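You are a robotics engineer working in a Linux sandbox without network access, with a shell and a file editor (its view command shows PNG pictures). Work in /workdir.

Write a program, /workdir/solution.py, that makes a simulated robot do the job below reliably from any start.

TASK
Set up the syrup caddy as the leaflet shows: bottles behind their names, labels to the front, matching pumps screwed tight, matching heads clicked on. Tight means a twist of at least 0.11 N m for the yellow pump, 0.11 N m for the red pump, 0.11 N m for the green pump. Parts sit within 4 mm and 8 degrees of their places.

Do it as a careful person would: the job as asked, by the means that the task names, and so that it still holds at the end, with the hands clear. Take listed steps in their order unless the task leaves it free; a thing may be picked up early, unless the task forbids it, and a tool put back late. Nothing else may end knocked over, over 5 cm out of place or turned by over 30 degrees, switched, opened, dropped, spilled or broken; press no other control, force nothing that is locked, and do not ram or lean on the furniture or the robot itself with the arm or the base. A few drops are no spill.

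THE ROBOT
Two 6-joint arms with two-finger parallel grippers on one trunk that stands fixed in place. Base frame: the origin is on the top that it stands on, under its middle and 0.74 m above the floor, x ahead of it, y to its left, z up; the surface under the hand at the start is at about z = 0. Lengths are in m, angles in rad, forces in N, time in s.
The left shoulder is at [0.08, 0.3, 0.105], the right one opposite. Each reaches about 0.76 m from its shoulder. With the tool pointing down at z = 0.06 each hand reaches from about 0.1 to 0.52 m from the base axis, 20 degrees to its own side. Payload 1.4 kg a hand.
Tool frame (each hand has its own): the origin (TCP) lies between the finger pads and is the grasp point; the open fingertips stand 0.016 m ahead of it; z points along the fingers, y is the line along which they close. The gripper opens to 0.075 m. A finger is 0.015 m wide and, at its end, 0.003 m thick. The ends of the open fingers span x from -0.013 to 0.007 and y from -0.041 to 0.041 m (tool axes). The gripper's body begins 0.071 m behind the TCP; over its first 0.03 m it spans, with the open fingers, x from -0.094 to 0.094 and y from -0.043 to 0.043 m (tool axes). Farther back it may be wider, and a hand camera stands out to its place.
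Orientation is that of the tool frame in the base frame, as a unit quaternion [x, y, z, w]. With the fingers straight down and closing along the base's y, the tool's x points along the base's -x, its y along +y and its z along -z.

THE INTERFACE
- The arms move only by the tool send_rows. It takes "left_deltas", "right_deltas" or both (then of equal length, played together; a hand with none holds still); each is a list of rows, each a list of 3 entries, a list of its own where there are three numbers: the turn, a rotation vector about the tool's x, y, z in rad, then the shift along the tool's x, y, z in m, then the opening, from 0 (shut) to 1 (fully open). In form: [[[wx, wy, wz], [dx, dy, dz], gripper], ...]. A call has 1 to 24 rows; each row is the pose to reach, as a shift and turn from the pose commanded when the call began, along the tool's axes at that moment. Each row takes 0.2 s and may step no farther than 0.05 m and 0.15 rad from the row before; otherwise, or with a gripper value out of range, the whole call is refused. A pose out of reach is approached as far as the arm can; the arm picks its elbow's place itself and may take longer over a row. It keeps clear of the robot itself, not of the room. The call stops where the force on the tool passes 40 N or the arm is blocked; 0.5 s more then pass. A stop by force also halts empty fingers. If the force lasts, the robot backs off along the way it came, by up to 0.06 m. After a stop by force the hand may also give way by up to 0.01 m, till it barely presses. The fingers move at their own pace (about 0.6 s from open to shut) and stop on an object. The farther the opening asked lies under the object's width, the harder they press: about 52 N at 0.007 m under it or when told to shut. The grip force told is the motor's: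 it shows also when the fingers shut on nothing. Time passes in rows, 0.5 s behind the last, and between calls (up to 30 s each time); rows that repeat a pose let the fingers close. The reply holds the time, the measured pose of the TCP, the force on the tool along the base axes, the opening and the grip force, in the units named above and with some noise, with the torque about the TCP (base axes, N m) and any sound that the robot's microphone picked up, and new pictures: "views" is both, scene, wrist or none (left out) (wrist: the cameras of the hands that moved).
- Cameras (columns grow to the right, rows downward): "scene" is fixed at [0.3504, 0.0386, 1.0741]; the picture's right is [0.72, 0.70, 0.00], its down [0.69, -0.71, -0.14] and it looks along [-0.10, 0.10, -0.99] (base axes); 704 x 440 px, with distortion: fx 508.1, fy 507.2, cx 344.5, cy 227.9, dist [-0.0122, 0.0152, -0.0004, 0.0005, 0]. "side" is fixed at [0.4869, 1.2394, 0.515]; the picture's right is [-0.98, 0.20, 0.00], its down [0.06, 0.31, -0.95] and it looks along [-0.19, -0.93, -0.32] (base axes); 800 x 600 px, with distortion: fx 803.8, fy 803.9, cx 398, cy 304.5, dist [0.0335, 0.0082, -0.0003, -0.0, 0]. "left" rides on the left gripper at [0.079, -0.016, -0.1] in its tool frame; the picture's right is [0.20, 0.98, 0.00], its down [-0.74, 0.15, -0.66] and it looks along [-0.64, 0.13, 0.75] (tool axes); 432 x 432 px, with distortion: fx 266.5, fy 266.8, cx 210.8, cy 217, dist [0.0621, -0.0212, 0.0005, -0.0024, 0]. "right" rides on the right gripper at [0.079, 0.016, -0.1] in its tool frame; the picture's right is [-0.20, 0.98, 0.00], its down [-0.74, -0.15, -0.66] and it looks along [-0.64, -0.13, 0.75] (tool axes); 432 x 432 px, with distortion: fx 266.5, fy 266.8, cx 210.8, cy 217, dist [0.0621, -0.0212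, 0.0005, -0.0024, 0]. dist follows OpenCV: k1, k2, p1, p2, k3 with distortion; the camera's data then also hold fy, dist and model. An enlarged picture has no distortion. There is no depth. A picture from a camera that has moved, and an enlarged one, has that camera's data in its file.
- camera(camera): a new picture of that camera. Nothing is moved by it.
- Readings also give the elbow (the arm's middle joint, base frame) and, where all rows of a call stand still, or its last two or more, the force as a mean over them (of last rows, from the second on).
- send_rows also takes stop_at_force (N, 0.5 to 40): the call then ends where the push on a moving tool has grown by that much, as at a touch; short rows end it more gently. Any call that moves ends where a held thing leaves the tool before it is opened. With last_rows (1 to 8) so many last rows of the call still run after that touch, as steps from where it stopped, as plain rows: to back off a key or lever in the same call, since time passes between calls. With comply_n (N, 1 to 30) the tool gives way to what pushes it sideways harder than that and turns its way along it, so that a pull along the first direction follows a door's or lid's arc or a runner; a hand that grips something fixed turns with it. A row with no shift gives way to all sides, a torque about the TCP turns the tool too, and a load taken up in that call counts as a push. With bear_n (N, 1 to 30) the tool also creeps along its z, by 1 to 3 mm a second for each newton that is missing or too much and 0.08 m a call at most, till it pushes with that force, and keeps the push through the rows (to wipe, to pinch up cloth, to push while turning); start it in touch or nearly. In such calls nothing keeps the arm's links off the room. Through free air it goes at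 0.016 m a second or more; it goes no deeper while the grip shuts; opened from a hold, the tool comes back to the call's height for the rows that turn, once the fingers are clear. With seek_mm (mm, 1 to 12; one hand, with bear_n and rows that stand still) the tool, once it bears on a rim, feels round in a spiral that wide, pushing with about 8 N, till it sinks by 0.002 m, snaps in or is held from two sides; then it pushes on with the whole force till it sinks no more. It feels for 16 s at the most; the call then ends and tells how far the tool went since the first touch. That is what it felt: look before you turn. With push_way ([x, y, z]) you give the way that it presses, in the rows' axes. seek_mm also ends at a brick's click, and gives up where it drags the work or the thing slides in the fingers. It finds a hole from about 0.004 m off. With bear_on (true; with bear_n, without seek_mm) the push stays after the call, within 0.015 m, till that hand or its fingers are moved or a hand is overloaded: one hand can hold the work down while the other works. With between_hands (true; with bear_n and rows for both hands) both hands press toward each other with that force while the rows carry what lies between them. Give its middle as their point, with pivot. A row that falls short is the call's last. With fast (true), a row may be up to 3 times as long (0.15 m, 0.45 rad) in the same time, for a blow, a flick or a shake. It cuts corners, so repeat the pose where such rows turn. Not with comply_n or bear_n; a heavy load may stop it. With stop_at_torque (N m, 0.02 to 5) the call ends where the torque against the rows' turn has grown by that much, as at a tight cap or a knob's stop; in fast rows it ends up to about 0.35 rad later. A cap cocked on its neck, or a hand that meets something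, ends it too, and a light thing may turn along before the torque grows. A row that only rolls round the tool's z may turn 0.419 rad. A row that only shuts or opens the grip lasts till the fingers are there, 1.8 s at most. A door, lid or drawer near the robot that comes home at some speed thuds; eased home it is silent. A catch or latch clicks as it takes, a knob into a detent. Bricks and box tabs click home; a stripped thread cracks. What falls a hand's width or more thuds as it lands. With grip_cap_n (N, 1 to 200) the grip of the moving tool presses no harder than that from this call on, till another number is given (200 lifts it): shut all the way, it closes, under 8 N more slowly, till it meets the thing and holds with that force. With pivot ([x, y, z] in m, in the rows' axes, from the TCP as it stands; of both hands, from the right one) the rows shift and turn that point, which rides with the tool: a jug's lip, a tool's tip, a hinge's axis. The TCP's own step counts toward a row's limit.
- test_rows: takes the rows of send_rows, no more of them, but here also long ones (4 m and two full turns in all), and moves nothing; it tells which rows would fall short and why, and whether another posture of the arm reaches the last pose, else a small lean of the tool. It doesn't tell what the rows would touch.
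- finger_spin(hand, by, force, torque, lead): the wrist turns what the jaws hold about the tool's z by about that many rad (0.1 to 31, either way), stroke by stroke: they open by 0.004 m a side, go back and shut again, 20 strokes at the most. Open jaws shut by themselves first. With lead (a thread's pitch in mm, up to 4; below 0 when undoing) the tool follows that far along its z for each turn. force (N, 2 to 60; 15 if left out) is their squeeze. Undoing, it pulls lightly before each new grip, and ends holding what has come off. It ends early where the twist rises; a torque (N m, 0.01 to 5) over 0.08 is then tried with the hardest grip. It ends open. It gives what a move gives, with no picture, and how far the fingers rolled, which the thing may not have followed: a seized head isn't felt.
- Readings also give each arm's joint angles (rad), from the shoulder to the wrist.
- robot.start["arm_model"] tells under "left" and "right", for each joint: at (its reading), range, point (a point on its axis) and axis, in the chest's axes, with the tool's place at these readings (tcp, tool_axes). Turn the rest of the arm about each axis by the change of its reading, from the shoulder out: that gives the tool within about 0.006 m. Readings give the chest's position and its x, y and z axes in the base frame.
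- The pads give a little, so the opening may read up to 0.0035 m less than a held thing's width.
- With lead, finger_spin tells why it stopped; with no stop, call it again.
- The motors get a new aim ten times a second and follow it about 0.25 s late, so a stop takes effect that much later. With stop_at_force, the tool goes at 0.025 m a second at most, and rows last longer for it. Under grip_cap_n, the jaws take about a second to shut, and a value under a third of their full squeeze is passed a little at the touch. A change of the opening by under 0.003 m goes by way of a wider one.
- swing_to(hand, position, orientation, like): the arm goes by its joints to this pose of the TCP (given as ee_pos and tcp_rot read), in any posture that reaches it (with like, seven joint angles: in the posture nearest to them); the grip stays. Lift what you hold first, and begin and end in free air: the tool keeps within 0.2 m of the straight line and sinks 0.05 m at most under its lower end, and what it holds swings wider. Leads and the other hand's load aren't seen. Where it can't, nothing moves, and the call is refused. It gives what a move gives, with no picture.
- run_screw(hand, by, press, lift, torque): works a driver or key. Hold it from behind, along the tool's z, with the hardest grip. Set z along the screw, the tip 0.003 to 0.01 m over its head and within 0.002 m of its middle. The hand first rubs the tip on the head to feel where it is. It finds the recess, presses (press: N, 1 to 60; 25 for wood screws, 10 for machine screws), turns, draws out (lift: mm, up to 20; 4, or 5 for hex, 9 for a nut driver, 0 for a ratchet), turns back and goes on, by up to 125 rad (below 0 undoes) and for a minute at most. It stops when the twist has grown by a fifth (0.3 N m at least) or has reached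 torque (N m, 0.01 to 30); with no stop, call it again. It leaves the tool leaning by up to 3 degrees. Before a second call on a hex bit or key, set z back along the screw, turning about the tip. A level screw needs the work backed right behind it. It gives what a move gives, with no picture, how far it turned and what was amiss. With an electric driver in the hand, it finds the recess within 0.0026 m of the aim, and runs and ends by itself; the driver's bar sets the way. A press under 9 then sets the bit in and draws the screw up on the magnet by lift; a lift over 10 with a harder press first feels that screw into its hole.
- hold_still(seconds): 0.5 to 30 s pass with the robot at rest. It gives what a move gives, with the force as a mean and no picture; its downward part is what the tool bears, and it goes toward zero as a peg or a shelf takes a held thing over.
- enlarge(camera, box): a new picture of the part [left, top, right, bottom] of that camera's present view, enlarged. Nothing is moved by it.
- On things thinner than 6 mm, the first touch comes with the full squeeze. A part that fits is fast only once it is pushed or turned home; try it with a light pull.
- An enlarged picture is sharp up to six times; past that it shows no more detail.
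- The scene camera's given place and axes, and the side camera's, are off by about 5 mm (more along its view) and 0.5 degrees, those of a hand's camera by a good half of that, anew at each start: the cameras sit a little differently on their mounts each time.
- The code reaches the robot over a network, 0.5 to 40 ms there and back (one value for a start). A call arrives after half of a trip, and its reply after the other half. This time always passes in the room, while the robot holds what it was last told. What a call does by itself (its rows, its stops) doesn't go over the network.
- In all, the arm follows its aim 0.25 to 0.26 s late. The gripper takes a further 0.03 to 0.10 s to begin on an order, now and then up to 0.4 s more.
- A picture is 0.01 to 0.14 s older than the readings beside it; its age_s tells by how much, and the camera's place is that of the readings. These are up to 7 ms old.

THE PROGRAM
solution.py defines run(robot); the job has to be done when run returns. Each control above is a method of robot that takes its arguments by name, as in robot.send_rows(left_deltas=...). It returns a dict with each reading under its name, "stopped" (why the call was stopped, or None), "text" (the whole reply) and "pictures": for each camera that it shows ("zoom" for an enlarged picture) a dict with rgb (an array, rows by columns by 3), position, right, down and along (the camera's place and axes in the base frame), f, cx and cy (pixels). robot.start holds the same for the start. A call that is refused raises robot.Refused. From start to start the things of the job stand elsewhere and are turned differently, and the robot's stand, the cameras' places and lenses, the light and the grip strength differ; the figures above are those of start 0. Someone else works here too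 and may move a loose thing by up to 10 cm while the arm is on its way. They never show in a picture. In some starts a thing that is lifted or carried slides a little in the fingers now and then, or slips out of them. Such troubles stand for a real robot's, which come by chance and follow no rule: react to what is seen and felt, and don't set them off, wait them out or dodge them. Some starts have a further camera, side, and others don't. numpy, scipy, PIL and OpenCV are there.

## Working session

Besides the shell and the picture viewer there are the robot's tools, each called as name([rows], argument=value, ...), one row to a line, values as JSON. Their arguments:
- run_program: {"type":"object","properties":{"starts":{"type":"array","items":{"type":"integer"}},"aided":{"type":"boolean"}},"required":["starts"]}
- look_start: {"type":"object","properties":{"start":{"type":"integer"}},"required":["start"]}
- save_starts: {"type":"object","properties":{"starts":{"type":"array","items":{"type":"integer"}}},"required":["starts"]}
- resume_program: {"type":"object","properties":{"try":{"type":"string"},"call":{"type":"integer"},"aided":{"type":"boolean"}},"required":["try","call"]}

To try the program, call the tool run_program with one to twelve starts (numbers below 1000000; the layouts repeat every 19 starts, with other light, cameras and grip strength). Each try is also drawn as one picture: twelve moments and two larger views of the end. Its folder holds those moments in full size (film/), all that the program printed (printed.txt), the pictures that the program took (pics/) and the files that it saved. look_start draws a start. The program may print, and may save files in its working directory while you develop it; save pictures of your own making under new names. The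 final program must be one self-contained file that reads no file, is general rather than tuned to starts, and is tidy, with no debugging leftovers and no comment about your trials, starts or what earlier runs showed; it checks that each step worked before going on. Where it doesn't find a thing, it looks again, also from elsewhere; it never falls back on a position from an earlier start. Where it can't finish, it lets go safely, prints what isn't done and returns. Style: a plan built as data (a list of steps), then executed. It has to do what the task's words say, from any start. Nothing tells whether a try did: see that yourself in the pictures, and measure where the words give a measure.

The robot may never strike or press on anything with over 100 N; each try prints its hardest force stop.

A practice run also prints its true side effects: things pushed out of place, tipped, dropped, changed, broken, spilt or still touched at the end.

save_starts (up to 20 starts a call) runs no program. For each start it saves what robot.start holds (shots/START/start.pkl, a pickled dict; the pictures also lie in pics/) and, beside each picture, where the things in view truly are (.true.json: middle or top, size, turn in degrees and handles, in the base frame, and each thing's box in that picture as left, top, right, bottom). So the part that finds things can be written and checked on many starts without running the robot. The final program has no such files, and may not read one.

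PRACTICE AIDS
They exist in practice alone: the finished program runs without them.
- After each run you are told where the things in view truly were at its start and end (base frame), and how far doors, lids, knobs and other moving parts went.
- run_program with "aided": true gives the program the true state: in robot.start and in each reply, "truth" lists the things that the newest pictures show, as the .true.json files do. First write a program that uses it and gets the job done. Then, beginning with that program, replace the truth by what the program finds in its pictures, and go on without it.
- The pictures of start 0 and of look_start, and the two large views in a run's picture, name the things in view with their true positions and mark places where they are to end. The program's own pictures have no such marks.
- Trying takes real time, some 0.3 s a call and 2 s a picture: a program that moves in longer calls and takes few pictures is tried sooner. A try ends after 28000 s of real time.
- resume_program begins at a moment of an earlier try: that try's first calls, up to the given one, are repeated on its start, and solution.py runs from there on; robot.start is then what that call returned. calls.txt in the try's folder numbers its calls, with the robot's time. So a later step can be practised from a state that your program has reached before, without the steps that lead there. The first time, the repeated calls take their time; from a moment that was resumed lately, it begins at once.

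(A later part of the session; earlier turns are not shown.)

```bash
cd /workdir; sed -n 1400,1950p solution.py
```

```text
        if arm in self.trained:
            return
        marks = [thing for thing in self.things.values() if thing.kind in ('caddy', 'stand')]
        marks.sort(key=lambda mark: norm(mark.at[:2, 3] - arm.home[:2, 3]))
        sightings, looks, steady = Counter(), Counter(), False
        for near, mark, turn in product((0.22, 0.3), marks, (0.0, 1.2, -1.2, 0.6, -0.6)):
            if sum(sightings.values()) >= 3 or looks[mark] - sightings[mark] >= 3:
                continue
            top = mark.solids()[0]
            points = place(mark.at, top.centre + top.half * [[-0.8, 0, 1.1], [0, 0, 1.1], [0.8, 0, 1.1]])
            posture = self.viewpoint(arm, points, near=near, far=near + 0.08, turn=turn)
            if posture is not None:
                self.travel(arm, posture, FULL_OPENING)
                steady = steady or self.find_fingers(arm)
                sightings[mark] += steady and mark in self.look(arm, focus=place(arm.at, FINGERTIPS))
                looks[mark] += 1
        if sum(sightings.values()) < 2:
            arm.forget_errors()
            raise Trouble(f'the {arm.hand} hand does not find its bearings')
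        for mark in marks:
            if not self.trained and looks[mark] >= 3 and not sightings[mark] and not self.riders(mark):
                self.remove(mark)
        self.trained.add(arm)

    def view(self, name):
        return View(self.robot.camera(camera=name)['pictures'][name])

    def enlarge(self, name, view, camera, points, most):
        """An enlarged view around these points, if that gains anything."""
        pixels = np.clip(view.pixels(camera, points), 0, view.size)
        share = np.clip((np.ptp(pixels, axis=0) / view.size).max() * 1.15 + 0.04, 1 / most, 1)
        if share > 0.75:
            return []
        size = share * view.size
        corner = np.clip((pixels.min(0) + pixels.max(0) - size) / 2, 0, view.size - size)
        box = np.r_[corner, corner + size].round().astype(int).tolist()
        return [View(self.robot.enlarge(camera=name, box=box)['pictures']['zoom'])]

    def observe(self, eye, views, things, blockers, reach):
        """Fit the things to the views and learn from those that are where they were thought to be."""
        things = list(things)
        while things:
            others = [thing for thing in self.things.values() if thing not in things] + blockers
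            fit = Fit(views, eye.at, things, self.belief.doubt([eye, *things]), others, reach)
            met = [thing for thing in things if fit.support[thing.name] >= MET]
            if met == things:
                self.belief.learn([eye, *things], fit.nudges, fit.covariance)
                break
            things = met
        return things

    def track(self, eye, views, thing, blockers, reach):
        """Like observe, for a thing that may have shifted; it is taken to have done so only if that fits clearly better."""
        others, doubt = self.all_but(thing) + blockers, self.belief.doubt([eye, thing])
        view = sharpest_view(views, eye.at, place(thing.at, thing.solids()[0].middle[None])[0])
        wider = doubt + block_diag(np.zeros((6, 6)), thing.effect() @ drift(thing) @ thing.effect().T)

        def best_of(kept, starts, bonus):
            """The fit so far with its start, unless one from around these starts is better by more than the bonus."""
            fits = [kept]
            for guess in likely_poses(view, eye.at, thing, others, starts, doubt_between(wider, eye.at, thing.at)):
                near = min(starts, key=lambda at: norm(twist(at, guess)))
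                span = view.span(eye.at, near, 0.0012)
                fits.append((Fit(views, eye.at, [thing.moved(near)], wider, others, span, guess), near))
            return max(fits, key=lambda each: each[0].merit + bonus * (each is kept))

        still = Fit(views, eye.at, [thing], doubt, others, reach)
        fit, start = best_of((still, thing.at), [thing.at], 0.07)
        if thing.stance == 'head' and fit.merit < 0.8:
            fit, start = best_of((fit, start), spun(thing.at, 20), 0.19)
        if fit.support[thing.name] < MET:
            return []
        if fit is not still:
            thing.local = thing.local @ inv(thing.at) @ start
            self.belief.loosen(thing, drift(thing))
        self.belief.learn([eye, thing], fit.nudges, fit.covariance)
        return [thing]

    def in_view(self, eye, view, things, blockers):
        """Those things of which the view should show enough."""
        seen, camera = [], eye.at
        for thing in things:
            if (thing.at[:3, 3] - camera[:3, 3]) @ camera[:3, 2] > 0.03:
                others = self.all_but(thing) + blockers
                points = thing.outline(camera[:3, 3], 0.003, others)[0]
                if view.inside(view.pixels(camera, points), 4).sum() >= ENOUGH_POINTS:
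                    seen.append(thing)
        return seen

    def look(self, arm, watched=(), focus=None):
        """Look with a hand's camera, closer at the focus points; gives the things that were seen in their places."""
        view = self.view(arm.hand)
        blockers = self.robot_parts(arm)
        parts = [thing for thing in self.things.values() if thing.kind != 'leaflet']
        for thing in parts:
            self.belief.loosen(thing, spread(0.1, 0.05, 0.03, 0.05) * (6 if thing.parent is arm else 1))
        things = self.in_view(arm.camera, view, parts, blockers + [arm.fingers])
        standing = [thing for thing in things if not thing.rides_on(arm)]
        unsure = np.sqrt(np.linalg.eigvalsh(self.belief.doubt([arm.camera])[3:, 3:]).max())
        if standing and unsure > 0.9 * DEG:
            reach = min(4 * unsure, 0.16)
            camera = aim_camera(view, arm.camera.at, standing, blockers + [arm.fingers], reach, 0.7 * reach)
            self.belief.turn(arm.camera, twist(arm.camera.at, camera)[3:], np.mean([t.at[:3, 3] for t in standing], 0))
        views = [view] + (self.enlarge(arm.hand, view, arm.camera.at, focus, 3) if focus is not None else [])
        seen = self.observe(arm.camera, views, [t for t in things if t not in watched] + [arm.fingers], blockers, 0.05)
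        for thing in watched:
            seen += self.track(arm.camera, views, thing, blockers + [arm.fingers], 0.05)
        for thing in seen:
            others = self.all_but(thing) + blockers + [arm.fingers]
            if thing.stance == 'bottle' and thing.parent is not arm:
                scores = [label_score(views, arm.camera.at, thing, face, others) for face in range(4)]
                self.faces[thing.name] = np.fmax(self.faces[thing.name], scores)
            elif thing.kind == 'caddy':
                plates = np.array([plate_colours(views, arm.camera.at, thing, side, others) for side in range(2)])
                self.plates = np.where(plates < 0, self.plates, plates)
        return seen

    def viewpoint(self, arm, points, normals=None, near=0.16, far=0.26, turn=None):
        """A clear posture, not far from the present one, whose camera sees many of these points (facing it)."""
        count, middle = 1500, points.mean(0)
        heading = np.arctan2(*(middle - arm.home[:3, 3])[1::-1])
        turns = self.random.uniform(-2.0, 2.0, count) if turn is None else self.random.normal(turn, 0.2, count)
        tools = tool_pose(np.zeros(3), heading + turns, self.random.uniform(-10, 45, count) * DEG)
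        tipped = rot(2, heading) @ rot(1, -self.random.uniform(0, 30, count) * DEG) @ rot(2, -heading)
        tools = pose(tipped) @ tools
        rays = unit(self.random.normal([-0.33, 0, 0.94], [0.08, 0.15, 0], (count, 3)))
        target = arm.camera.local[:3, 3] + rays * self.random.uniform(near, far, (count, 1))
        tools[:, :3, 3] = middle - np.einsum('nij,nj->ni', tools[:, :3, :3], target)
        q = arm.joints(tools)
        eyes = (tools @ arm.camera.local)[:, :3, 3]
        facing = np.ones((count, len(points))) if normals is None else \
            np.clip(((unit(eyes[:, None] - points) * normals).sum(-1) - 0.2) / 0.25, 0, 1)
        effort = 0.1 * norm(np.nan_to_num(q - arm.q) * [2, 1, 1, 1, 1, 0.4], axis=1)
        order = np.argsort(effort - facing.mean(1))
        order = order[slack(q[order]) > 0.04][:300]
        order = order[self.room(arm, FULL_OPENING).clearance(q[order]) > 0.03][:40]
        if not len(order):
            return None
        things = list(self.things.values()) + self.fixtures
        shares = np.array([(facing[k] * ~hidden(eyes[k], points, things, 0.0)).mean() for k in order])
        best = (shares - effort[order]).argmax()
        return q[order[best]] if shares[best] > 0 else None

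    def aim_at(self, points, normals=None):
        """Bring a hand to where its camera sees these points well; gives that arm."""
        for arm in sorted(self.arms, key=lambda arm: norm(points.mean(0) - arm.home[:3, 3])):
            for far in (0.26, 0.36, 0.36):
                posture = self.viewpoint(arm, points, normals, far=far)
                if posture is not None:
                    self.make_ready(arm)
                    self.travel(arm, posture, FULL_OPENING)
                    return arm
        raise Trouble('no hand gets a view')


# ---------------------------------------------------------------- finding the things

PARTS = [f'{colour} {kind}' for kind in ('bottle', 'pump', 'head') for colour in COLOURS[::-1]]
NAMES = ['leaflet', 'caddy', 'stand'] + PARTS
FAINT, FOUND, SURE = 0.42, 0.52, 0.7
OVERLOOKED = 0.03
STANCE_ODDS = {'bottle': 0.06, 'head': 0.06, 'upturned head': 0.1}
FARTHEST_MOVED = 0.15
UNPLACED = spread(200, 0.2, 0.2, 30)
# How the table is swept for each stance: the step (m), the turn (degrees) and the turn after which it looks the same.
SWEEPS = {'leaflet': (0.02, 6, 360), 'caddy': (0.012, 6, 180), 'stand': (0.008, 6, 180), 'bottle': (0.008, 18, 90),
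          'head': (0.005, 24, 360), 'lying bottle': (0.008, 10, 360), 'lying pump': (0.006, 10, 360),
          'left-side head': (0.005, 20, 360), 'right-side head': (0.005, 20, 360), 'upturned head': (0.005, 24, 360)}


def scene_view(world):
    """The scene camera's picture, made sharper from enlarged parts."""
    view, parts = world.view('scene'), []
    reach = view.pixels(world.scene.at, world.ground())
    for cell in np.ndindex(3, 3):
        low, high = view.size * cell // 3, view.size * np.add(cell, 1) // 3
        if ((reach >= low) & (reach < high)).all(1).any():
            parts.append(View(world.robot.enlarge(camera='scene', box=np.r_[low, high].tolist())['pictures']['zoom']))
    return view.patched(parts, 3)


def perches(world, thing):
    """The places on other things where this one may be found, as those things and poses on them."""
    places = {'bottle': [('caddy', shift(x * SLOT_PITCH, 0, SLOT_FLOOR)) for x in (-1, 0, 1)],
              'pump': [('stand', shift(x * STAND_PITCH, 0, STAND_HEIGHT)) for x in (-1, 0, 1)]
              + [(f'{thing.colour} bottle', shift(0, 0, PUMP_LOOSE))],
              'head': [(f'{thing.colour} pump', upright(HEAD_SEAT * UP, yaw * DEG)) for yaw in range(0, 360, 30)]}
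    return [(world.things[name], local) for name, local in places.get(thing.stance, []) if name in world.things]


def table_poses(world, view, camera, thing, blockers):
    """Rough poses on the table in which the view may show the thing, and how far they may be off."""
    step, turn, period = SWEEPS[thing.stance]
    spots = world.ground(step)
    spots = spots[view.inside(view.pixels(camera, spots), -0.05 * view.f)]
    if thing.name in world.things:
        spots = spots[norm(spots[:, :2] - thing.at[:2, 3], axis=1) < FARTHEST_MOVED]
    for other in world.beside(thing):
        for solid in other.solids():
            spots = spots[solid.distance(place(inv(other.at), spots + 0.002 * UP)) > 0.005]
    if not len(spots):
        return [], None
    rest = pose(rot(0, -LEAFLET_LEAN)) if thing.kind == 'leaflet' else thing.rest()
    stances = upright(np.zeros(3), np.arange(0, period, turn) * DEG) @ rest
    mask = open_pixels(view, camera, blockers + [other for other in world.beside(thing) if other.kind != 'leaflet'])
    method = sweep_print if thing.kind == 'leaflet' else sweep
    bulk = Thing(thing.kind, thing.colour, parts=thing.parts[:2]) if thing.kind == 'pump' else thing
    return method(view, camera, bulk, spots, stances, step, mask, 10), spread(0.8 * step / MM, 0.2, 0.2, 0.6 * turn)


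def sightings(world, view, camera, thing, blockers):
    """Where the view may show the thing: how well it fits there, the thing in that pose and what it stands on."""
    groups = [(base, [base.at @ local], 2 * SEATS[base.kind] + spread(0, 0, 0, 10 * (thing.kind == 'head')))
              for base, local in perches(world, thing)]
    if thing.stance in SWEEPS:
        groups.append((None, *table_poses(world, view, camera, thing, blockers)))
    eye, others, ground = camera[:3, 3], world.beside(thing) + blockers, world.ground()
    ground = ground[view.shows(camera, ground, others)]
    for base, starts, doubt in [group for group in groups if group[1] and len(ground)]:
        table = np.median(logs(view.smooth[view.nearest(view.pixels(camera, ground))]), 0)
        for at in likely_poses(view, camera, thing, others, starts, doubt, min(len(starts), 6)):
            reach = view.span(camera, at, 0.003)
            fit = Fit([view], camera, [thing.moved(at)], block_diag(1e-10 * np.eye(6), doubt), others, reach)
            found = fit.things[0]
            shown = view.shows(camera, found.outline(eye, 0.003)[0], others).mean()
            if shown > 0.3 and (not thing.colour or has_colour(view, camera, found, others, table)):
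                yield fit.merit - 0.25 * max(0.8 - shown, 0), found, base


def search(world, eye, view, name, blockers):
    """Look for a thing all over the view, and take it up where it is found; tells how well it fits there."""
    thing = world.things.get(name) or Thing(*name.split()[::-1], local=np.eye(4))
    stances = [thing.kind] + [stance for stance in FALLEN if stance.endswith(thing.kind) and name in world.lost]
    seen = [each for stance in stances for each in sightings(world, view, eye.at, thing.moved(thing.at, stance), blockers)]
    merit, found, base = max(seen, key=lambda each: each[0] + STANCE_ODDS.get(each[1].stance, 0), default=(0, None, None))
    if merit < (FAINT if thing.kind in ('bottle', 'leaflet') and base is None else FOUND):
        return 0
    if name in world.things and thing.kind in ('caddy', 'stand'):
        yaw = yaw_of(thing.at) + wrap(yaw_of(found.at) - yaw_of(thing.at), np.pi)
        world.belief.put(thing, None, upright(found.at[:3, 3], yaw), UNPLACED)
    else:
        thing = world.add(found, UNPLACED if base is None else 2 * SEATS[base.kind], base)
    if base is None:
        world.observe(eye, [view], [thing], blockers, view.span(eye.at, found.at, 0.003))
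        world.belief.loosen(thing, drift(thing) / 2 if thing.colour else 0.5 * ON_TABLE)
        if thing.colour and (merit < SURE or name in world.lost):
< truncated lines 247-280 >
...= [view, *world.enlarge(arm.hand, view, arm.camera.at, around, 2)][-1]
    if search(world, arm.camera, view, thing.name, world.robot_parts(arm) + [arm.fingers]) >= FOUND:
        world.lost.pop(thing.name, None)
    else:
        world.remove(thing)
    world.doubted.discard(thing.name)


def all_there(world):
    """Whether nothing is missing, once the doubted finds have been checked."""
    while world.doubted:
        make_sure(world, world.need(world.doubted.pop()))
    return len(world.things) == len(NAMES)


def survey(world):
    """Check where things are and find those that are missing: from above, with the arms aside, then with the hands."""
    for arm in world.arms:
        world.park(arm)
    view = scene_view(world)
    search(world, world.scene, view, 'leaflet', world.robot_parts())
    for thing in out_of_place(world, world.scene, view, world.robot_parts()):
        if thing.kind in ('caddy', 'stand'):
            search(world, world.scene, view, thing.name, world.robot_parts())
    for thing in out_of_place(world, world.scene, view, world.robot_parts()):
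        if thing.colour and not world.riders(thing):
            world.lose(thing)
    spots = world.ground()
    missed = take_stock(world, world.scene, view, world.robot_parts(), spots)
    if len(world.things) < len(NAMES):
        covered = spots[(missed == 1) & ~hidden(world.scene.at[:3, 3], spots, list(world.things.values()) + world.fixtures)]
        for arm in world.arms if len(covered) else []:
            world.park(arm, covered)
        missed = np.minimum(missed, take_stock(world, world.scene, scene_view(world), world.robot_parts(), spots))
    patches = norm(spots[:, None] - spots, axis=-1) < 0.1
    for _ in range(10):
        if all_there(world):
            return
        patch = patches[(patches @ (missed * world.chances(spots))).argmax()]
        points = spots[patch & (missed == missed[patch].max())] + 0.01 * UP
        middle = points.mean(0)[:2]
        arm = min(world.arms, key=lambda arm: norm(middle - arm.home[:2, 3] + world.random.normal(0, 0.1, 2)))
        posture = world.viewpoint(arm, points, near=0.28, far=0.4)
        if posture is not None:
            world.make_ready(arm)
            world.travel(arm, posture, FULL_OPENING)
            world.look(arm)
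            missed *= take_stock(world, arm.camera, world.view(arm.hand), world.robot_parts(arm) + [arm.fingers], spots)
        missed[patch] *= OVERLOOKED
    all_there(world)


# ---------------------------------------------------------------- choosing how to take and to set down

def grasp_set(yaws, tilts, height, depth):
    """Tool poses in a thing's frame that hold it at that height, so far beyond the TCP, and what each costs."""
    yaws, tilts = (np.ravel(grid) * DEG for grid in np.meshgrid(yaws, tilts))
    return tool_pose(height * UP, yaws, tilts) @ shift(0, 0, -depth), 0.6 * abs(tilts) + 0.8 * abs(wrap(yaws, np.pi / 2))


def fingertip_set(lean, aside):
    """Grasps of a head by the very fingertips, drawn back from its spout and leaning sideways.

    With aside, the hand stands off the head's middle, and the closing fingers slide the head there.
    """
    grasps, costs = grasp_set(np.r_[24:157:4, -140:-27:4], range(-38, 49, 3), 0.0125, 0.0)
    back = np.outer(np.sign(grasps[:, 1, 0]), [0.003, 0, 0]) + [0, aside, -0.0135]
    return grasps @ pose(rot(0, lean * DEG)) @ pose(p=back), costs


def meets_spout(grasp, opening, margin):
    """Whether the fingers, opened so far and coming down to this grasp of a head, would meet its spout."""
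    spout = np.mgrid[-4:5:8, -36:-11:2, 19:20].reshape(3, -1).T * MM
    return hidden(-10 * UP, spout, [Thing('fingers', local=grasp, parts=fingers(opening))], margin).any()


def head_set():
    """The usual grasps of a head; those in which a closing finger brushes the spout cost more."""
    grasps, costs = grasp_set([55, 66, 78, 90, 102, 114, 125, -108, -90, -72], [-35, -25, -15, -7, 0, 8, 14, 20, 30, 40],
                              0.0125, 0.008)
    return grasps, costs + [any(meets_spout(grasp, opening, 0.0) for opening in (0.023, 0.033, 0.044)) for grasp in grasps]


def fallen_set(stance, yaws, height, depth):
    """Like grasp_set, for a fallen thing: yaws and height are those over the table."""
    grasps, costs = grasp_set(yaws, range(-40, 46, 5), height, depth)
    grasps = inv(FALLEN[stance]) @ grasps
    return grasps, 0.3 * costs + np.arccos(-grasps[:, 2, 2])


def shallow_set(lean, along):
    """Grasps of a lying bottle by its upper part, some way along it and leaning sideways."""
    grasps, costs = fallen_set('lying bottle', [0, 180], 0.043, 0.004)
    return upright(along * UP, lean * DEG) @ grasps, costs + 0.1 * abs(lean)


def skew_set(stance, yaws, height, along=0.0):
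    """Grasps of a lying pump or head from odd headings, in which the fingers come down beside its tube or spout."""
    grasps, costs = fallen_set(stance, yaws, height, 0.0135)
    grasps, rest, jaws = shift(0, 0, along) @ grasps, FALLEN[stance], fingers(0.038)
    core = place(rest, LOAD_BEADS[stance.split()[-1]][:, :3])
    clear = [not hidden(-10 * UP, core, [Thing('fingers', local=rest @ grasp, parts=jaws)], 0.004).any() for grasp in grasps]
    return grasps[clear], costs[clear]


def side_sets(stance):
    """Further grasps of a head on its side: askew by its ends, or across its foot."""
    return [skew_set(stance, np.array([90, -90]) + skew, 0.018) for skew in (15, -15, 30, -30)] \
        + [skew_set(stance, np.array([0, 180]) + skew, 0.012, -0.007) for skew in (0, 15, -15)]


class Handling:
    """How a thing in some stance is held: its grasps, further sets to get it out of a corner, and the heights for them.

    tips are the turns (heading of a level axis and angle, in degrees) after which a fallen thing settles nearer upright.
    """

    def __init__(self, usual, cramped=(), *, width, opening, squeeze, hover=0.04, lift=0.03, drop=0.03, tips=()):
        (self.grasps, self.costs), self.sets = usual, [usual, *cramped]
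        self.width, self.opening, self.squeeze = width, opening, squeeze
        self.hover, self.lift, self.drop = hover, lift, drop
        self.tips = [pose(rot(0, angle * DEG) @ rot(2, -heading * DEG)) for heading, angle in tips]


HANDLING = {
    'bottle': Handling(grasp_set(range(0, 360, 90), range(-20, 41, 10), 0.078, 0.0),
                       [grasp_set(range(0, 360, 90), range(-35, 61, 5), 0.078, 0.006)],
                       width=0.05, opening=0.068, squeeze=FULL_SQUEEZE, hover=0.075, lift=0.015, drop=0.04),
    'pump': Handling(grasp_set([0], range(10, 51, 5), 0.0135, 0.008),
                     width=0.0346, opening=0.052, squeeze=20, lift=0.104, drop=0.112),
    'head': Handling(head_set(),
                     [fingertip_set(lean, aside) for lean in (0, -5, 5) for aside in (0, -0.007, 0.007, -0.013, 0.013)],
                     width=0.024, opening=0.044, squeeze=12, lift=0.015, drop=0.018),
    'lying bottle': Handling(fallen_set('lying bottle', [0, 180], 0.028, 0.004),
                             [shallow_set(lean, along) for lean in (0, -8, 8, -14, 14) for along in (-0.02, -0.045, 0.005)],
                             width=0.05, opening=0.068, squeeze=FULL_SQUEEZE, hover=0.075, tips=[(90, -90)]),
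    'lying pump': Handling(fallen_set('lying pump', [0, 180], 0.019, 0.008),
                           [skew_set('lying pump', np.array([0, 180]) + skew, 0.018) for skew in (18, -18, 35, -35)],
                           width=0.0346, opening=0.052, squeeze=20, drop=0.112),
    'left-side head': Handling(fallen_set('left-side head', [90, -90], 0.018, 0.014), side_sets('left-side head'),
                               width=0.021, opening=0.032, squeeze=12, tips=[(90, -57)]),
    'right-side head': Handling(fallen_set('right-side head', [90, -90], 0.018, 0.014), side_sets('right-side head'),
                                width=0.021, opening=0.032, squeeze=12, tips=[(90, 57)]),
    'upturned head': Handling(fallen_set('upturned head', [55, 125, -55, -125], 0.014, 0.012),
                              [fallen_set('upturned head', range(0, 360, 10), 0.0165, 0.0135)],
                              width=0.024, opening=0.044, squeeze=12, tips=[(35, -75), (-35, -75)]),
}
STRETCHED = 0.6
LEEWAY = 0.02
COLLAR_GRASPS = grasp_set([0], [0, 8, 16, 24], 0.0118, 0.008)[0]


def off_middle(grasp):
    """How far the held thing lies from midway between the fingers."""
    return (inv(grasp) @ shift(0, 0, HEAD_HEIGHT / 2))[1, 3]


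def off_square(thing, grasp):
    """By what angle a lying thing is askew between the fingers."""
    x, y = (thing.rest() @ grasp)[:2, 1]
    return wrap(np.arctan2(y, x), np.pi / 2) if abs(thing.rest()[2, 2]) < 0.5 else 0.0


def opening_for(thing, grasp):
    return HANDLING[thing.stance].opening + 1.3 * abs(off_middle(grasp)) + 0.018 * abs(off_square(thing, grasp))


def once_shut(thing, grasp):
    """The grasp once the closing fingers have slid the thing to their middle; flat ends a little askew turn square."""
    if abs(grasp[2, 1]) > np.cos(22 * DEG):
        grasp = inv(thing.rest()) @ pose(rot(2, -off_square(thing, grasp))) @ thing.rest() @ grasp
    return grasp @ shift(0, off_middle(grasp), 0)


def rate(world, arm, thing, grasps, poses, height):
    """The cost of each grasp with the thing at each pose and up to that height over it; infinite if it can't be."""
    room = world.room(arm, opening_for(thing, grasps[0]), without=[thing], leeway=LEEWAY)
    tools = (poses[None] @ grasps[:, None]).reshape(-1, 4, 4)
    lifts = np.r_[0, np.linspace(0.006, height, int(height / 0.04) + 2)]
    q = arm.joints(raised(tools[:, None], lifts))
    spare = slack(q).min(1)
    gaps, able = np.full(len(tools), FAR), (spare > 0.035) & (q[:, :, 2].min(1) > STRETCHED)
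    for k, lift in enumerate(lifts):
        gaps[able] = np.minimum(gaps[able], room.clearance(q[able, k]) + 0.006 * (lift == 0))
        able &= gaps > 0.0055
    above = arm.joints(raised(tools[able], HANDLING[thing.stance].hover))
    able[able] = (slack(above) <= 0) | (room.clearance(above) > 0.0055)
    costs = 2 * (1 - np.minimum(gaps / 0.016, 1)) ** 2 + (1 - np.clip(spare / 0.2, 0, 1)) ** 2 \
        + 0.1 * abs(q[:, 0, 5]) + 0.5 * abs(q[:, 0, 4]) + 40 * np.maximum(0.025 - arm.guard_gap(q[:, 0]), 0)
    return np.where(able, costs, np.inf).reshape(len(grasps), len(poses))


Move = namedtuple('Move', 'arm grasp opening source target lift drop cost')


def approach(arm, tool, height):
    """Postures from the tool's pose straight up to that height."""
    return arm.eased(raised(tool, np.linspace(0, height, int(abs(height) / 0.004) + 2)))


def allowed(arm, tool):
    """Whether the robot would let the hand come down to that pose."""
    return all(arm.allows(arm.frames(q)[-1]) for q in approach(arm, tool, 0.04)[::5])


def workable(world, thing, move):
    """Whether the hand gets down to the thing, and the thing from there to its target."""
    arm, handling, hold = move.arm, HANDLING[thing.stance], inv(move.grasp)
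    for at, opening in ((move.source, move.opening), (move.target, handling.opening)):
        way = approach(arm, at @ move.grasp, handling.hover)
        room = world.room(arm, opening, without=[thing], leeway=LEEWAY)
        if room.clearance(way[2:]).min() < 0.004 or not allowed(arm, at @ move.grasp):
            return False
    room = world.room(arm, handling.width, without=[thing], load=thing, hold=hold)
    ends = raised(move.source, move.lift), raised(move.target, move.drop)
    return load_path(room, thing, hold, *ends, MARGIN / 2, 120) is not None


def direct_move(world, thing, sources, targets, lift, drop):
    """The best move from one of the sources to one of the targets, or None."""
    handling, moves = HANDLING[thing.stance], []
    for arm in world.arms:
        far = 4 * norm(targets[0, :2, 3] - arm.home[:2, 3])
        taking = rate(world, arm, thing, handling.grasps, sources, lift)
        for grasp, cost, take in zip(handling.grasps, handling.costs, taking):
            if np.isfinite(take.min()):
                put = rate(world, arm, thing, grasp[None], targets, drop)[0]
                moves.append(Move(arm, grasp, handling.opening, sources[take.argmin()], targets[put.argmin()], lift, drop,
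                                  take.min() + put.min() + cost + far))
    return first_workable(world, thing, moves)


def first_workable(world, thing, moves):
    moves = [move for move in moves if np.isfinite(move.cost)]
    moves.sort(key=lambda move: move.cost + 0.1 * world.random.random())
    return next((move for move in moves[:6] if workable(world, thing, move)), None)


def ways_to_take(world, arm, thing, sources, lift):
    """The best few of all the grasps, cramped ones too, that this arm can reach: each with its cost and source."""
    takes = []
    for rank, (grasps, costs) in enumerate(HANDLING[thing.stance].sets):
        taking = rate(world, arm, thing, grasps, sources, lift)
        takes += zip(taking.min(1) + 0.5 * costs + 0.7 * min(rank, 2), grasps, sources[taking.argmin(1)])
    takes = [take for take in takes if np.isfinite(take[0])]
    takes.sort(key=lambda take: take[0] + 0.2 * world.random.random())
    if thing.stance == 'head':
        takes = (take for take in takes if not meets_spout(take[1], opening_for(thing, take[1]), 0.0015))
    return islice((take for take in islice(takes, 300) if allowed(arm, take[2] @ take[1])), 10)


def detour(world, thing, sources, targets, lift, drop, later=None):
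    """The best move to a free spot from which the target can be reached, now or in a later world; or None."""
    handling, later = HANDLING[thing.stance], later or world
    spots = world.free_spots(thing, later)
    poses = (pose(p=spots)[:, None] @ spun(np.eye(4), 30)).reshape(-1, 4, 4) @ thing.rest()
    onward, moves = np.full(len(poses), np.inf), []
    for arm in world.arms:
        ending = rate(later, arm, thing, handling.grasps, targets, drop).min(1) + handling.costs
        ending += 4 * norm(targets[0, :2, 3] - arm.home[:2, 3])
        for k in [k for k in np.argsort(ending)[:4] if np.isfinite(ending[k])]:
            onward = np.minimum(onward, ending[k] + rate(later, arm, thing, handling.grasps[[k]], poses, handling.lift)[0])
    onward += 1.5 * norm(poses[:, :2, 3] - sources[0, :2, 3], axis=1)
    world.dead_ends.append(sources[0])
    for at in world.dead_ends:
        onward[norm((poses - at) * [0.05, 0.05, 0.05, 1], axis=(1, 2)) < 0.04] = np.inf
    best = np.argsort(onward)[:min(160, np.isfinite(onward).sum())]
    for arm in world.arms if len(best) and thing.stance != 'pump' else []:
        for cost, grasp, source in ways_to_take(world, arm, thing, sources, lift):
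            shut = once_shut(thing, grasp)
            costs = cost + rate(world, arm, thing, shut[None], poses[best], handling.lift)[0] + onward[best]
            moves.append(Move(arm, shut, opening_for(thing, grasp), source @ grasp @ inv(shut),
```

```bash
cd /workdir; sed -n 1950,2512p solution.py
```

```text
            moves.append(Move(arm, shut, opening_for(thing, grasp), source @ grasp @ inv(shut),
                              poses[best[costs.argmin()]], lift, handling.lift, costs.min()))
    return first_workable(world, thing, moves)


# ---------------------------------------------------------------- taking, carrying and setting down

def seat(world, thing):
    """What the thing belongs on, and its pose there."""
    caddy = world.need('caddy')
    if thing.kind == 'bottle':
        return caddy, shift(world.slots[thing.colour], 0, SLOT_FLOOR)
    if thing.kind == 'pump':
        return world.need(f'{thing.colour} bottle'), shift(0, 0, PUMP_LOOSE)
    pump = world.need(f'{thing.colour} pump')
    return pump, upright(HEAD_SEAT * UP, yaw_of(caddy.at) - yaw_of(pump.at))


def seat_pose(world, thing):
    base, local = seat(world, thing)
    return level(base.at @ local)


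def tipped_poses(world, thing):
    """A fallen thing's poses on free spots near it, tipped toward upright."""
    spots = world.free_spots(thing, world)
    spots = spots[np.argsort(norm(spots - thing.at[:3, 3], axis=1))[:48:2]]
    tipped = [tip @ thing.rest() for tip in HANDLING[thing.stance].tips]
    tipped = [raised(at, -corners(thing.moved(at))[:, 2].min() + thing.solids()[0].radius) for at in tipped]
    return (pose(p=spots)[:, None, None] @ spun(np.eye(4), 20)[:, None] @ tipped).reshape(-1, 4, 4)


def errand(world, thing):
    """The poses in which the thing may be taken and set where it goes next, and the heights that free it from both."""
    handling, source = HANDLING[thing.stance], thing.resting(thing.at)
    sources = spun(source) if thing.stance == 'pump' else source[None]
    if handling.tips:
        targets = tipped_poses(world, thing)
    else:
        targets = spun(seat_pose(world, thing)) if thing.kind == 'pump' else seat_pose(world, thing)[None]
    lift = handling.lift if thing.at[2, 3] < 0.004 or thing.kind == 'pump' else handling.drop
    return sources, targets, lift, handling.drop


def holds(arm, thing):
    return -0.0045 < arm.gap - HANDLING[thing.stance].width < (0.008 if thing.stance in FALLEN else 0.002)


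def see(world, arm, things, focus=None):
    """Look at these things with the hand's camera; they have to be near where they were thought to be."""
    for _ in range(2):
        seen = world.look(arm, things, np.vstack([corners(thing) for thing in things]) if focus is None else focus)
        missed = [thing for thing in things if thing not in seen]
        if not missed:
            return
        for thing in missed:
            world.belief.loosen(thing, 4 * drift(thing))
    for thing in missed:
        if thing.colour and thing.parent is None:
            world.lose(thing)
    raise Trouble(f'the {missed[0].name} is not where it was thought to be')


def close_in(world, thing, move):
    """Come down on the thing, watching it, and shut the fingers; gives the grasp aimed at and the hand's miss of it."""
    arm, handling = move.arm, HANDLING[thing.stance]
    world.make_ready(arm)
    grasp = inv(thing.at) @ move.source @ move.grasp
    world.travel(arm, approach(arm, thing.at @ grasp, handling.hover)[-1], move.opening)
    see(world, arm, [thing])
    way_down = approach(arm, thing.at @ grasp, handling.hover)[::-1]
    if world.room(arm, move.opening, without=[thing], leeway=LEEWAY).clearance(way_down[:-2]).min() < 0.001:
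        raise Trouble(f'the hand does not get down to the {thing.name}')
    arm.follow(way_down[:-2], 0.02)
    see(world, arm, [thing])
    arm.settle(thing.at @ grasp, 0.0012)
    between_pads = twist(np.eye(4), inv(arm.at) @ thing.at @ grasp) * [1, 0, 1, 0, 1, 0]
    arm.grip(handling.width - 0.009, handling.squeeze)
    if not holds(arm, thing):
        raise Trouble(f'the fingers missed the {thing.name}')
    return grasp, between_pads


def take(world, thing, move):
    """Grasp the thing and lift it clear of what it stood on."""
    arm = move.arm
    grasp, between_pads = close_in(world, thing, move)
    thing.origin = thing.resting(thing.at @ grasp @ inv(move.grasp)), move.lift
    world.vacated.append(thing.at)
    own = np.kron(np.eye(2), move.grasp[:3, :3])
    world.belief.put(thing, arm, nudge(np.eye(4), between_pads) @ inv(move.grasp),
                     own.T @ spread(0.6, 0.6, 0.6, 0.6 if thing.stance in ('bottle', 'pump') else 10) @ own)
    arm.follow(arm.joints(raised(arm.at, np.linspace(0, move.lift, 12))), 0.015)
    see(world, arm, [thing])


def carry(world, arm, thing, goal):
    """Take the held thing to a pose in free air."""
    room = world.room(arm, arm.gap, load=thing, hold=thing.local)
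    for margin in (MARGIN, MARGIN / 2, MARGIN / 4):
        path = load_path(room, thing, thing.local, thing.at, goal, margin)
        if path is not None:
            return arm.follow(path, 0.025)
    raise Trouble(f'there is no clear way for the {thing.name}')


def lower(arm, thing, goal, force=0.0):
    """Move the held thing straight to a pose; tells how far it stayed above it."""
    path = arm.joints(between(thing.at, goal, 0.004) @ inv(thing.local))
    if slack(path).min() < 0:
        raise Trouble(f'the arm does not reach with the {thing.name}')
    arm.follow(np.vstack([path, arm.straining(path[-1], force)]), 0.008, free=False)
    return thing.at[2, 3] - goal[2, 3]


def feel_way(arm, thing, goal, radius, wag):
    """Let the held thing, resting on a rim, circle and wag about its goal so that it finds the way down."""
    turns = np.linspace(0, 6 * np.pi, 60)
    width = np.minimum(turns / turns[-1] * 1.5, (turns[-1] - turns) / 1.5).clip(0, 1)
    circles = np.c_[radius * np.cos(turns), radius * np.sin(turns), np.zeros((60, 3)), wag * np.sin(1.7 * turns)]
    arm.follow(arm.joints(nudge(goal, circles * width[:, None]) @ inv(thing.local)), 0.6 * radius, free=False)
    return thing.at[2, 3] - goal[2, 3]


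def let_go(world, arm, thing, base, local):
    """Open the hand and raise it; a finger that lies under the thing is drawn out first."""
    handling = HANDLING[thing.stance]
    arm.grip(handling.opening)
    world.belief.put(thing, base, local, 2 * ON_TABLE if base is None else SEATS[base.kind])
    world.belief.loosen(world.things['caddy'], spread(0.7, 0, 0, 0.3))
    thing.stance = thing.stance if base is None else thing.kind
    if abs(arm.at[2, 1]) > 0.5:
        arm.follow(arm.joints(between(arm.at, arm.at @ shift(0, 0, -0.03), 0.004)), 0.005)
    arm.follow(approach(arm, arm.at, handling.hover), 0.02)


def set_down(world, arm, thing, spot, drop):
    """Leave the held thing on a free place."""
    carry(world, arm, thing, raised(spot, drop))
    world.look(arm, [thing], corners(thing))
    arm.settle(raised(spot, drop), 0.0012, thing)
    lower(arm, thing, raised(spot, -0.0015))
    let_go(world, arm, thing, None, spot)


def shift_aside(world, thing, move):
    take(world, thing, move)
    set_down(world, move.arm, thing, move.target, move.drop)
    see(world, move.arm, [thing])


def choose(world, find_move):
    """A move from that function, found with the arms out of each other's way and with its arm's errors known."""
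    move = find_move()
    if not move and not all(arm.parked for arm in world.arms):
        for arm in world.arms:
            world.park(arm)
        move = find_move()
    while move and move.arm not in world.trained:
        world.make_ready(move.arm)
        move = choose(world, find_move)
    return move


def bring(world, thing):
    """Get the thing into a hand and over its target, setting it down on the way if the grasp has to change."""
    for _ in range(3):
        move = choose(world, lambda: direct_move(world, thing, *errand(world, thing)))
        if move:
            take(world, thing, move)
            carry(world, move.arm, thing, raised(move.target, move.drop))
            return move
        move = choose(world, lambda: detour(world, thing, *errand(world, thing)))
        if not move:
            break
        shift_aside(world, thing, move)
    raise Trouble(f'no hand can take the {thing.name} to its place')


def ready_to_take(world, name):
    """The thing of that name; a bottle or a head that has fallen is first turned back onto its base."""
    for _ in range(4):
        thing = world.need(name)
        if not HANDLING[thing.stance].tips:
            return thing
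        move = bring(world, thing)
        set_down(world, move.arm, thing, move.target, move.drop)
        world.lose(thing)
        survey(world)
    raise Trouble(f'the {name} does not stay upright')


def line_up(world, arm, thing, height, within, focus=None):
    """Bring the held thing exactly over its seat, watching both; gives a function for the poses over that seat."""
    def over(gap):
        at = raised(seat_pose(world, thing), gap)
        return upright(at[:3, 3], yaw_of(thing.at)) if thing.kind == 'pump' else at

    for _ in range(4):
        in_sight = arm.lens.inside(arm.lens.pixels(arm.camera.at, over(0.0)[:3, 3]), 12)
        see(world, arm, [thing, seat(world, thing)[0]] if in_sight else [thing], focus)
        miss = twist(thing.at, over(height))
        if slack(arm.joints(over(height) @ inv(thing.local))) < 0:
            raise Trouble(f'the arm does not reach with the {thing.name}')
        arm.settle(over(height), within, thing)
        if norm(miss[:3]) < 0.0025 and norm(miss[3:]) < 1.5 * DEG:
            break
    return over


def inspect(world, thing, points, normals):
    """Look at these points on a thing's sides."""
    see(world, world.aim_at(points, normals), [thing])


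def put_back(world, arm, thing):
    """Lift the held thing clear and set it down where it was taken."""
    room = world.room(arm, arm.gap, load=thing, hold=thing.local)
    way_up = arm.joints(raised(arm.at, np.linspace(0, HANDLING[thing.stance].drop, 30)))
    way_up = way_up[:(slack(np.vstack([way_up, HIGHEST])) > 0).argmin()]
    if len(way_up):
        arm.follow(way_up[:np.minimum(room.clearance(way_up), 0.006).argmax() + 1], 0.01)
    set_down(world, arm, thing, *thing.origin)


def free_hand(world, arm):
    """Put back what the hand holds, or leave it on what lies below, and raise the hand."""
    thing = world.load_of(arm)
    if thing and holds(arm, thing):
        with suppress(Trouble):
            return put_back(world, arm, thing)
        if thing.parent is arm:
            depth = max(corners(thing)[:, 2].min(), 0) + 0.002
            with suppress(Trouble):
                arm.follow(approach(arm, arm.at, -depth), 0.005, False, stop_at_force=5)
    if thing and thing.parent is arm:
        world.lose(thing)
    if thing or arm.asked < arm.gap - 0.002:
        arm.grip(min(arm.gap + 0.018, FULL_OPENING))
    if arm.at[2, 3] < 0.2:
        arm.follow(approach(arm, arm.at, 0.05), 0.02)


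# ---------------------------------------------------------------- the steps of the job

THREAD_PITCH = 0.003
RUNNING_TWIST = 0.13
SEAL_TWIST = 0.12
FINAL_TWIST = 0.24
WRIST_FRICTION = 0.06
NOTCH, FINE_NOTCH = 7.5 * DEG, 2 * DEG


def raise_hands(world, _):
    """Draw both hands up from among the things, sidestepping where the leaflet stands over them."""
    search(world, world.scene, world.view('scene'), 'leaflet', world.robot_parts())
    along = np.linspace(0, 1, 25)[:, None]
    steps = [np.zeros(3)] + [rot(2, way * DEG) @ [length, 0, 0] for length in (0.04, 0.08, 0.12) for way in range(0, 360, 30)]
    steps = [step for step in steps if all(step @ level(leaflet.at)[:3, 1] < 0.025 for leaflet in world.things.values())]
    for arm in world.arms:
        room = Room(arm, list(world.things.values()) + world.robot_parts(arm), arm.gap)
        ways = [arm.eased(pose(p=along * step + along ** late * 0.08 * UP) @ arm.at) for step in steps for late in (1, 4)]
        gaps = np.minimum([room.clearance(way) for way in ways], 0.03)
        merits = gaps.mean(1) + 3 * np.minimum(gaps - gaps[:, :1], 0).min(1) - 0.00006 * np.arange(len(ways))
        arm.follow(ways[merits.argmax()], 0.02)


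def find_everything(world, _):
    survey(world)
    for name in NAMES:
        world.need(name)


def read_names(world, name):
    """Learn from the caddy's plates which side is its front, and which bottle belongs where."""
    caddy = world.need(name)
    world.plates[:] = -1
    world.make_ready(world.nearest_arm(caddy))
    for _ in range(5):
        for side, hues in enumerate(world.plates):
            orders = [order for order in permutations(range(3)) if (hues == order).sum() >= 2]
            if len(orders) == 1:
                world.turn_frame(caddy, side * np.pi)
                world.slots = {COLOURS[hue]: (k - 1) * SLOT_PITCH for k, hue in enumerate(orders[0])}
                return
        sides = [side for side in range(2) if (world.plates[side] == len(COLOURS)).sum() < 2] or [0, 1]
        frames = caddy.at @ pose(rot(2, np.array(sides) * np.pi))
        points = place(frames, np.array([[x, -0.042, 0.021] for x in (-SLOT_PITCH, 0, SLOT_PITCH)]))
        inspect(world, caddy, points.reshape(-1, 3), np.repeat(-frames[:, :3, 1], 3, 0))
    raise Trouble('the names on the caddy could not be read')


def find_label(world, bottle, by_sight):
    """Turn the bottle's frame so that its front is the label: the face that shows it, or the last one left."""
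    for blank in np.array([0.25, 0.25, 0.3, 0.4, 0.6, 0.7, 0.8]) * LABELLED:
        scores = world.faces[bottle.name]
        left = np.flatnonzero(~(scores < blank))
        if (scores > LABELLED).any() or len(left) == 1 and not by_sight:
            face = left[np.nan_to_num(scores[left]).argmax()]
            world.faces[bottle.name] = np.roll(scores, -face)
            return world.turn_frame(bottle, face * np.pi / 2)
        if not len(left):
            scores[:], left = np.nan, np.arange(4)
        frames = bottle.at @ pose(rot(2, left * np.pi / 2))
        points = place(frames, np.array([[x, -0.027, z] for x in (-0.012, 0.012) for z in (0.034, 0.072)]))
        inspect(world, bottle, points.reshape(-1, 3), np.repeat(-frames[:, :3, 1], 4, 0))
    raise Trouble(f'the label of the {bottle.name} could not be found')


def filled(world):
    """The world as it will be with the bottles and pumps in the caddy."""
    later = copy.copy(world)
    later.things = {thing.name: thing.moved(thing.at) for thing in world.things.values()}
    for thing in [later.need(f'{colour} {kind}') for kind in ('bottle', 'pump') for colour in COLOURS]:
        thing.local = seat_pose(later, thing)
    return later


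def free_head(world, name):
    """Move a head to open ground if the filled caddy would keep the hands from it."""
    head, later = ready_to_take(world, name), filled(world)
    if head.parent is None and not direct_move(later, later.things[name], *errand(later, head)):
        move = choose(world, lambda: detour(world, head, *errand(filled(world), head), filled(world)))
        if not move:
            raise Trouble(f'no hand can take the {name}')
        shift_aside(world, head, move)


def seated(world, thing):
    base, local = seat(world, thing)
    miss = twist(local, thing.local)
    turned = max(norm(miss[3:5]), 0 if thing.kind == 'pump' else abs(miss[5]))
    return thing.parent is base and norm(miss[:3]) < 0.004 and turned < 7 * DEG


def check_seated(world, thing):
    if not seated(world, thing):
        raise Trouble(f'the {thing.name} does not sit right')


def stand_bottle(world, name):
    bottle = ready_to_take(world, name)
    find_label(world, bottle, False)
    if not seated(world, bottle):
        arm = bring(world, bottle).arm
        for _ in range(3):
            over = line_up(world, arm, bottle, 0.034, 0.0006, corners(bottle))
            entered = lower(arm, bottle, over(0.018)) < 0.005 or feel_way(arm, bottle, over(0.021), 0.004, 5 * DEG) < 0.0035
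            if entered and lower(arm, bottle, over(-0.002)) < 0.007:
                break
            lower(arm, bottle, over(0.038))
        else:
            raise Trouble(f'the {name} does not go into its pocket')
        let_go(world, arm, bottle, *seat(world, bottle))
        see(world, arm, [bottle])
    find_label(world, bottle, True)
    check_seated(world, bottle)


def insert_pump(world, name):
    pump = ready_to_take(world, name)
    if pump.parent is seat(world, pump)[0]:
        return
    arm = bring(world, pump).arm
    over = line_up(world, arm, pump, 0.106, 0.0012)
    if lower(arm, pump, over(0.04)) > 0.006:
        raise Trouble(f'the {name} does not go into the neck')
    for _ in range(3):
        see(world, arm, [pump])
        arm.settle(over(0.03), 0.0008, pump)
        if lower(arm, pump, over(-0.002)) < 0.006 or feel_way(arm, pump, over(0.001), 0.003, 0) < 0.003:
            break
        lower(arm, pump, over(0.034))
    else:
        raise Trouble(f'the {name} does not come down on the neck')
    let_go(world, arm, pump, *seat(world, pump))
    see(world, arm, [pump])


def stroke_for(world, pump):
    """The arm and the grasp that turn the collar farthest, and the grasp's headings from first to last."""
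    strokes = []
    for arm in world.arms:
        x, y, _ = pump.at[:3, 3] - arm.home[:3, 3]
        headings = np.arctan2(y, x) + np.arange(105, -106, -7.5) * DEG
        costs = rate(world, arm, pump, COLLAR_GRASPS, upright(pump.at[:3, 3] - 0.005 * UP, headings), 0.012)
        for k, able in enumerate(np.isfinite(costs)):
            runs = np.split(np.arange(len(able)), np.flatnonzero(np.diff(able)) + 1)
            strokes += [(len(run) - 4 * k - 20 * np.hypot(x, y), arm, COLLAR_GRASPS[k], headings[run])
                        for run in runs if able[run[0]] and len(run) > 4]
    if not strokes:
        raise Trouble(f'no hand can turn the {pump.name}')
    return max(strokes, key=lambda stroke: stroke[0])[1:]


def screw_pump(world, name):
    """Turn the collar stroke by stroke, until it is down and resists the final twist."""
    pump, handling = world.need(name), HANDLING['pump']
    arm, grasp, headings = stroke_for(world, pump)
    first, span = headings[0], np.ptp(headings)

    def tools(turned):
        return raised(upright(pump.at[:3, 3], first - turned) @ grasp, -turned * THREAD_PITCH / (2 * np.pi))

    def felt():
        return arm.reply[f'{arm.hand}_wrist_torque'][2]

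    def resists(start, end, step, torque):
        """Turn clockwise through this part of the stroke; tells whether the collar resisted with that twist."""
        path = [arm.straining(q, 2.0) for q in arm.joints(tools(np.linspace(start, end, 30)[1:]))]
        try:
            arm.follow(np.array(path), step, False, stop_at_torque=torque)
        except Trouble:
            if 'torque' not in (arm.reply['stopped'] or ''):
                raise
            return True
        return felt() > torque + WRIST_FRICTION

    world.make_ready(arm)
    world.travel(arm, approach(arm, tools(0.0), handling.hover)[-1], handling.opening)
    see(world, arm, [pump])
    arm.follow(approach(arm, tools(0.0), handling.hover)[::-1], 0.02)
    resisted, tight = False, False
    for _ in range(int(7 * np.pi / span) + 3):
        world.belief.loosen(pump, spread(0.3, 1.0, 0.7, 0))
        see(world, arm, [pump])
        arm.settle(tools(0.0), 0.0008)
        last = resisted or pump.local[2, 3] < PUMP_TIGHT + 0.0008
        arm.grip(0.0, FULL_SQUEEZE if last else handling.squeeze)
        if not holds(arm, pump):
            raise Trouble(f'the fingers missed the {name}')
        if last:
            done, notch, resisted = 0.0, FINE_NOTCH, False
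            while done + notch < span and not resisted:
                resisted, done = resists(done, done + notch, 0.007, FINAL_TWIST), done + notch
                notch = NOTCH if felt() < SEAL_TWIST else FINE_NOTCH
        else:
            resisted = resists(0, span, 0.018, RUNNING_TWIST)
        turned = (first - yaw_of(arm.at @ inv(grasp)) + 0.5) % (2 * np.pi) - 0.5
        tight = last and resisted
        arm.grip(handling.opening)
        if not tight:
            arm.follow(arm.joints(tools(np.linspace(turned, 0, 30))), 0.02)
        pump.local[2, 3] = max(pump.local[2, 3] - turned * THREAD_PITCH / (2 * np.pi), PUMP_TIGHT)
        if tight:
            break
    world.belief.loosen(pump, spread(0.3, 1.0, 0.7, 0))
    see(world, arm, [pump])
    arm.follow(approach(arm, arm.at, handling.hover), 0.02)
    if not tight or pump.local[2, 3] > PUMP_TIGHT + 0.002:
        raise Trouble(f'the {name} does not screw down tight')


def turn_head(world, head):
    """Turn a head that has clicked on askew until its spout points to the front."""
    goal = seat_pose(world, head)
    move = choose(world, lambda: direct_move(world, head, level(head.at)[None], goal[None], 0.03, 0.03))
    if not move:
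        raise Trouble(f'no hand can turn the {head.name}')
    arm = move.arm
    close_in(world, head, move)
    ends = [upright(head.at[:3, 3], yaw_of(at)) for at in (head.at, goal)]
    try:
        arm.follow(arm.joints(between(*ends, turn=0.03) @ inv(ends[0]) @ arm.at), 0.006, False, stop_at_torque=0.1)
    finally:
        let_go(world, arm, head, *seat(world, head))
    see(world, arm, [head])


def click_head(world, name):
    head = ready_to_take(world, name)
    pump = seat(world, head)[0]
    if head.parent is pump:
        around = place(head.at, np.array([[0.013, 0, 0], [0, 0.013, 0], [-0.013, 0, 0], [0, -0.013, 0]]))
        inspect(world, head, around, unit(around - head.at[:3, 3]))
        if head.local[2, 3] < HEAD_SEAT + 0.004:
            if not seated(world, head):
                turn_head(world, head)
            return check_seated(world, head)
    arm = bring(world, head).arm
    for force in (14, 18, 22):
        top = corners(pump)[corners(pump)[:, 2] > pump.at[2, 3] - 0.001]
        over = line_up(world, arm, head, 0.014, 0.0004, np.vstack([corners(head), top]))
        lower(arm, head, over(0.007))
        arm.grip(0.0)
        lower(arm, head, over(0.0), force)
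        snapped = 'snap' in arm.heard
        lower(arm, head, over(0.0))
        if snapped:
            break
        lower(arm, head, over(0.016))
    else:
        raise Trouble(f'the {name} does not click on')
    let_go(world, arm, head, *seat(world, head))
    see(world, arm, [head])
    check_seated(world, head)


def check_caddy(world, _):
    """Look the finished caddy over from above; what has come loose is taken off the list of things done."""
    survey(world)
    for name in PARTS:
        world.need(name)


# ---------------------------------------------------------------- the plan

# Steps run in the order of their stages; after names the act and the thing that have to be done first.
Step = namedtuple('Step', 'stage words act name after')
PLAN = [
    Step(0, 'raise the hands', raise_hands, None, None),
    Step(1, 'find everything', find_everything, None, None),
    Step(2, 'read the names on the caddy', read_names, 'caddy', None),
    *[Step(3, f'get the {c} head within reach', free_head, f'{c} head', (read_names, 'caddy')) for c in COLOURS],
    *[Step(4, f'stand the {c} bottle behind its name', stand_bottle, f'{c} bottle', (read_names, 'caddy')) for c in COLOURS],
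    *[step for c in COLOURS for step in (
        Step(5, f'put the {c} pump into its bottle', insert_pump, f'{c} pump', (stand_bottle, f'{c} bottle')),
        Step(5, f'screw the {c} pump tight', screw_pump, f'{c} pump', (insert_pump, f'{c} pump')))],
    *[Step(6, f'click the {c} head on', click_head, f'{c} head', (screw_pump, f'{c} pump')) for c in COLOURS],
    Step(7, 'look the caddy over', check_caddy, None, None),
]
TRIES = 8


def attempt(words, act, *arguments):
    """Run an act; tells whether it worked, and prints why if it didn't."""
    try:
        act(*arguments)
    except Exception as trouble:
        print(f'Could not {words}: {trouble}.')
        return False
    return True


def recover(world):
    """Empty the hands, then see anew where everything is."""
    for arm in world.arms:
        attempt(f'free the {arm.hand} hand', free_hand, world, arm)
    attempt('look the table over', survey, world)


def execute(world, plan):
    """Run the steps, each again after a failure; gives those that are not done in the end."""
    tries = Counter()
    while True:
        left = [step for step in plan if (step.act, step.name) not in world.done]
        ready = [step for step in left if tries[step] < TRIES and (step.after is None or step.after in world.done)]
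        if not ready:
            return left
        step = min(ready, key=lambda step: (step.stage, tries[step]))
        tries[step] += 1
        if attempt(step.words, step.act, world, step.name):
            world.done.add((step.act, step.name))
        else:
            recover(world)


def run(robot):
    world = World(robot)
    left = [step.words for step in execute(world, PLAN) if step.act is not free_head]
    for arm in world.arms:
        attempt(f'park the {arm.hand} arm', world.park, arm)
    print('Not done: ' + '; '.join(left) + '.' if left else 'The caddy is set up.')
```

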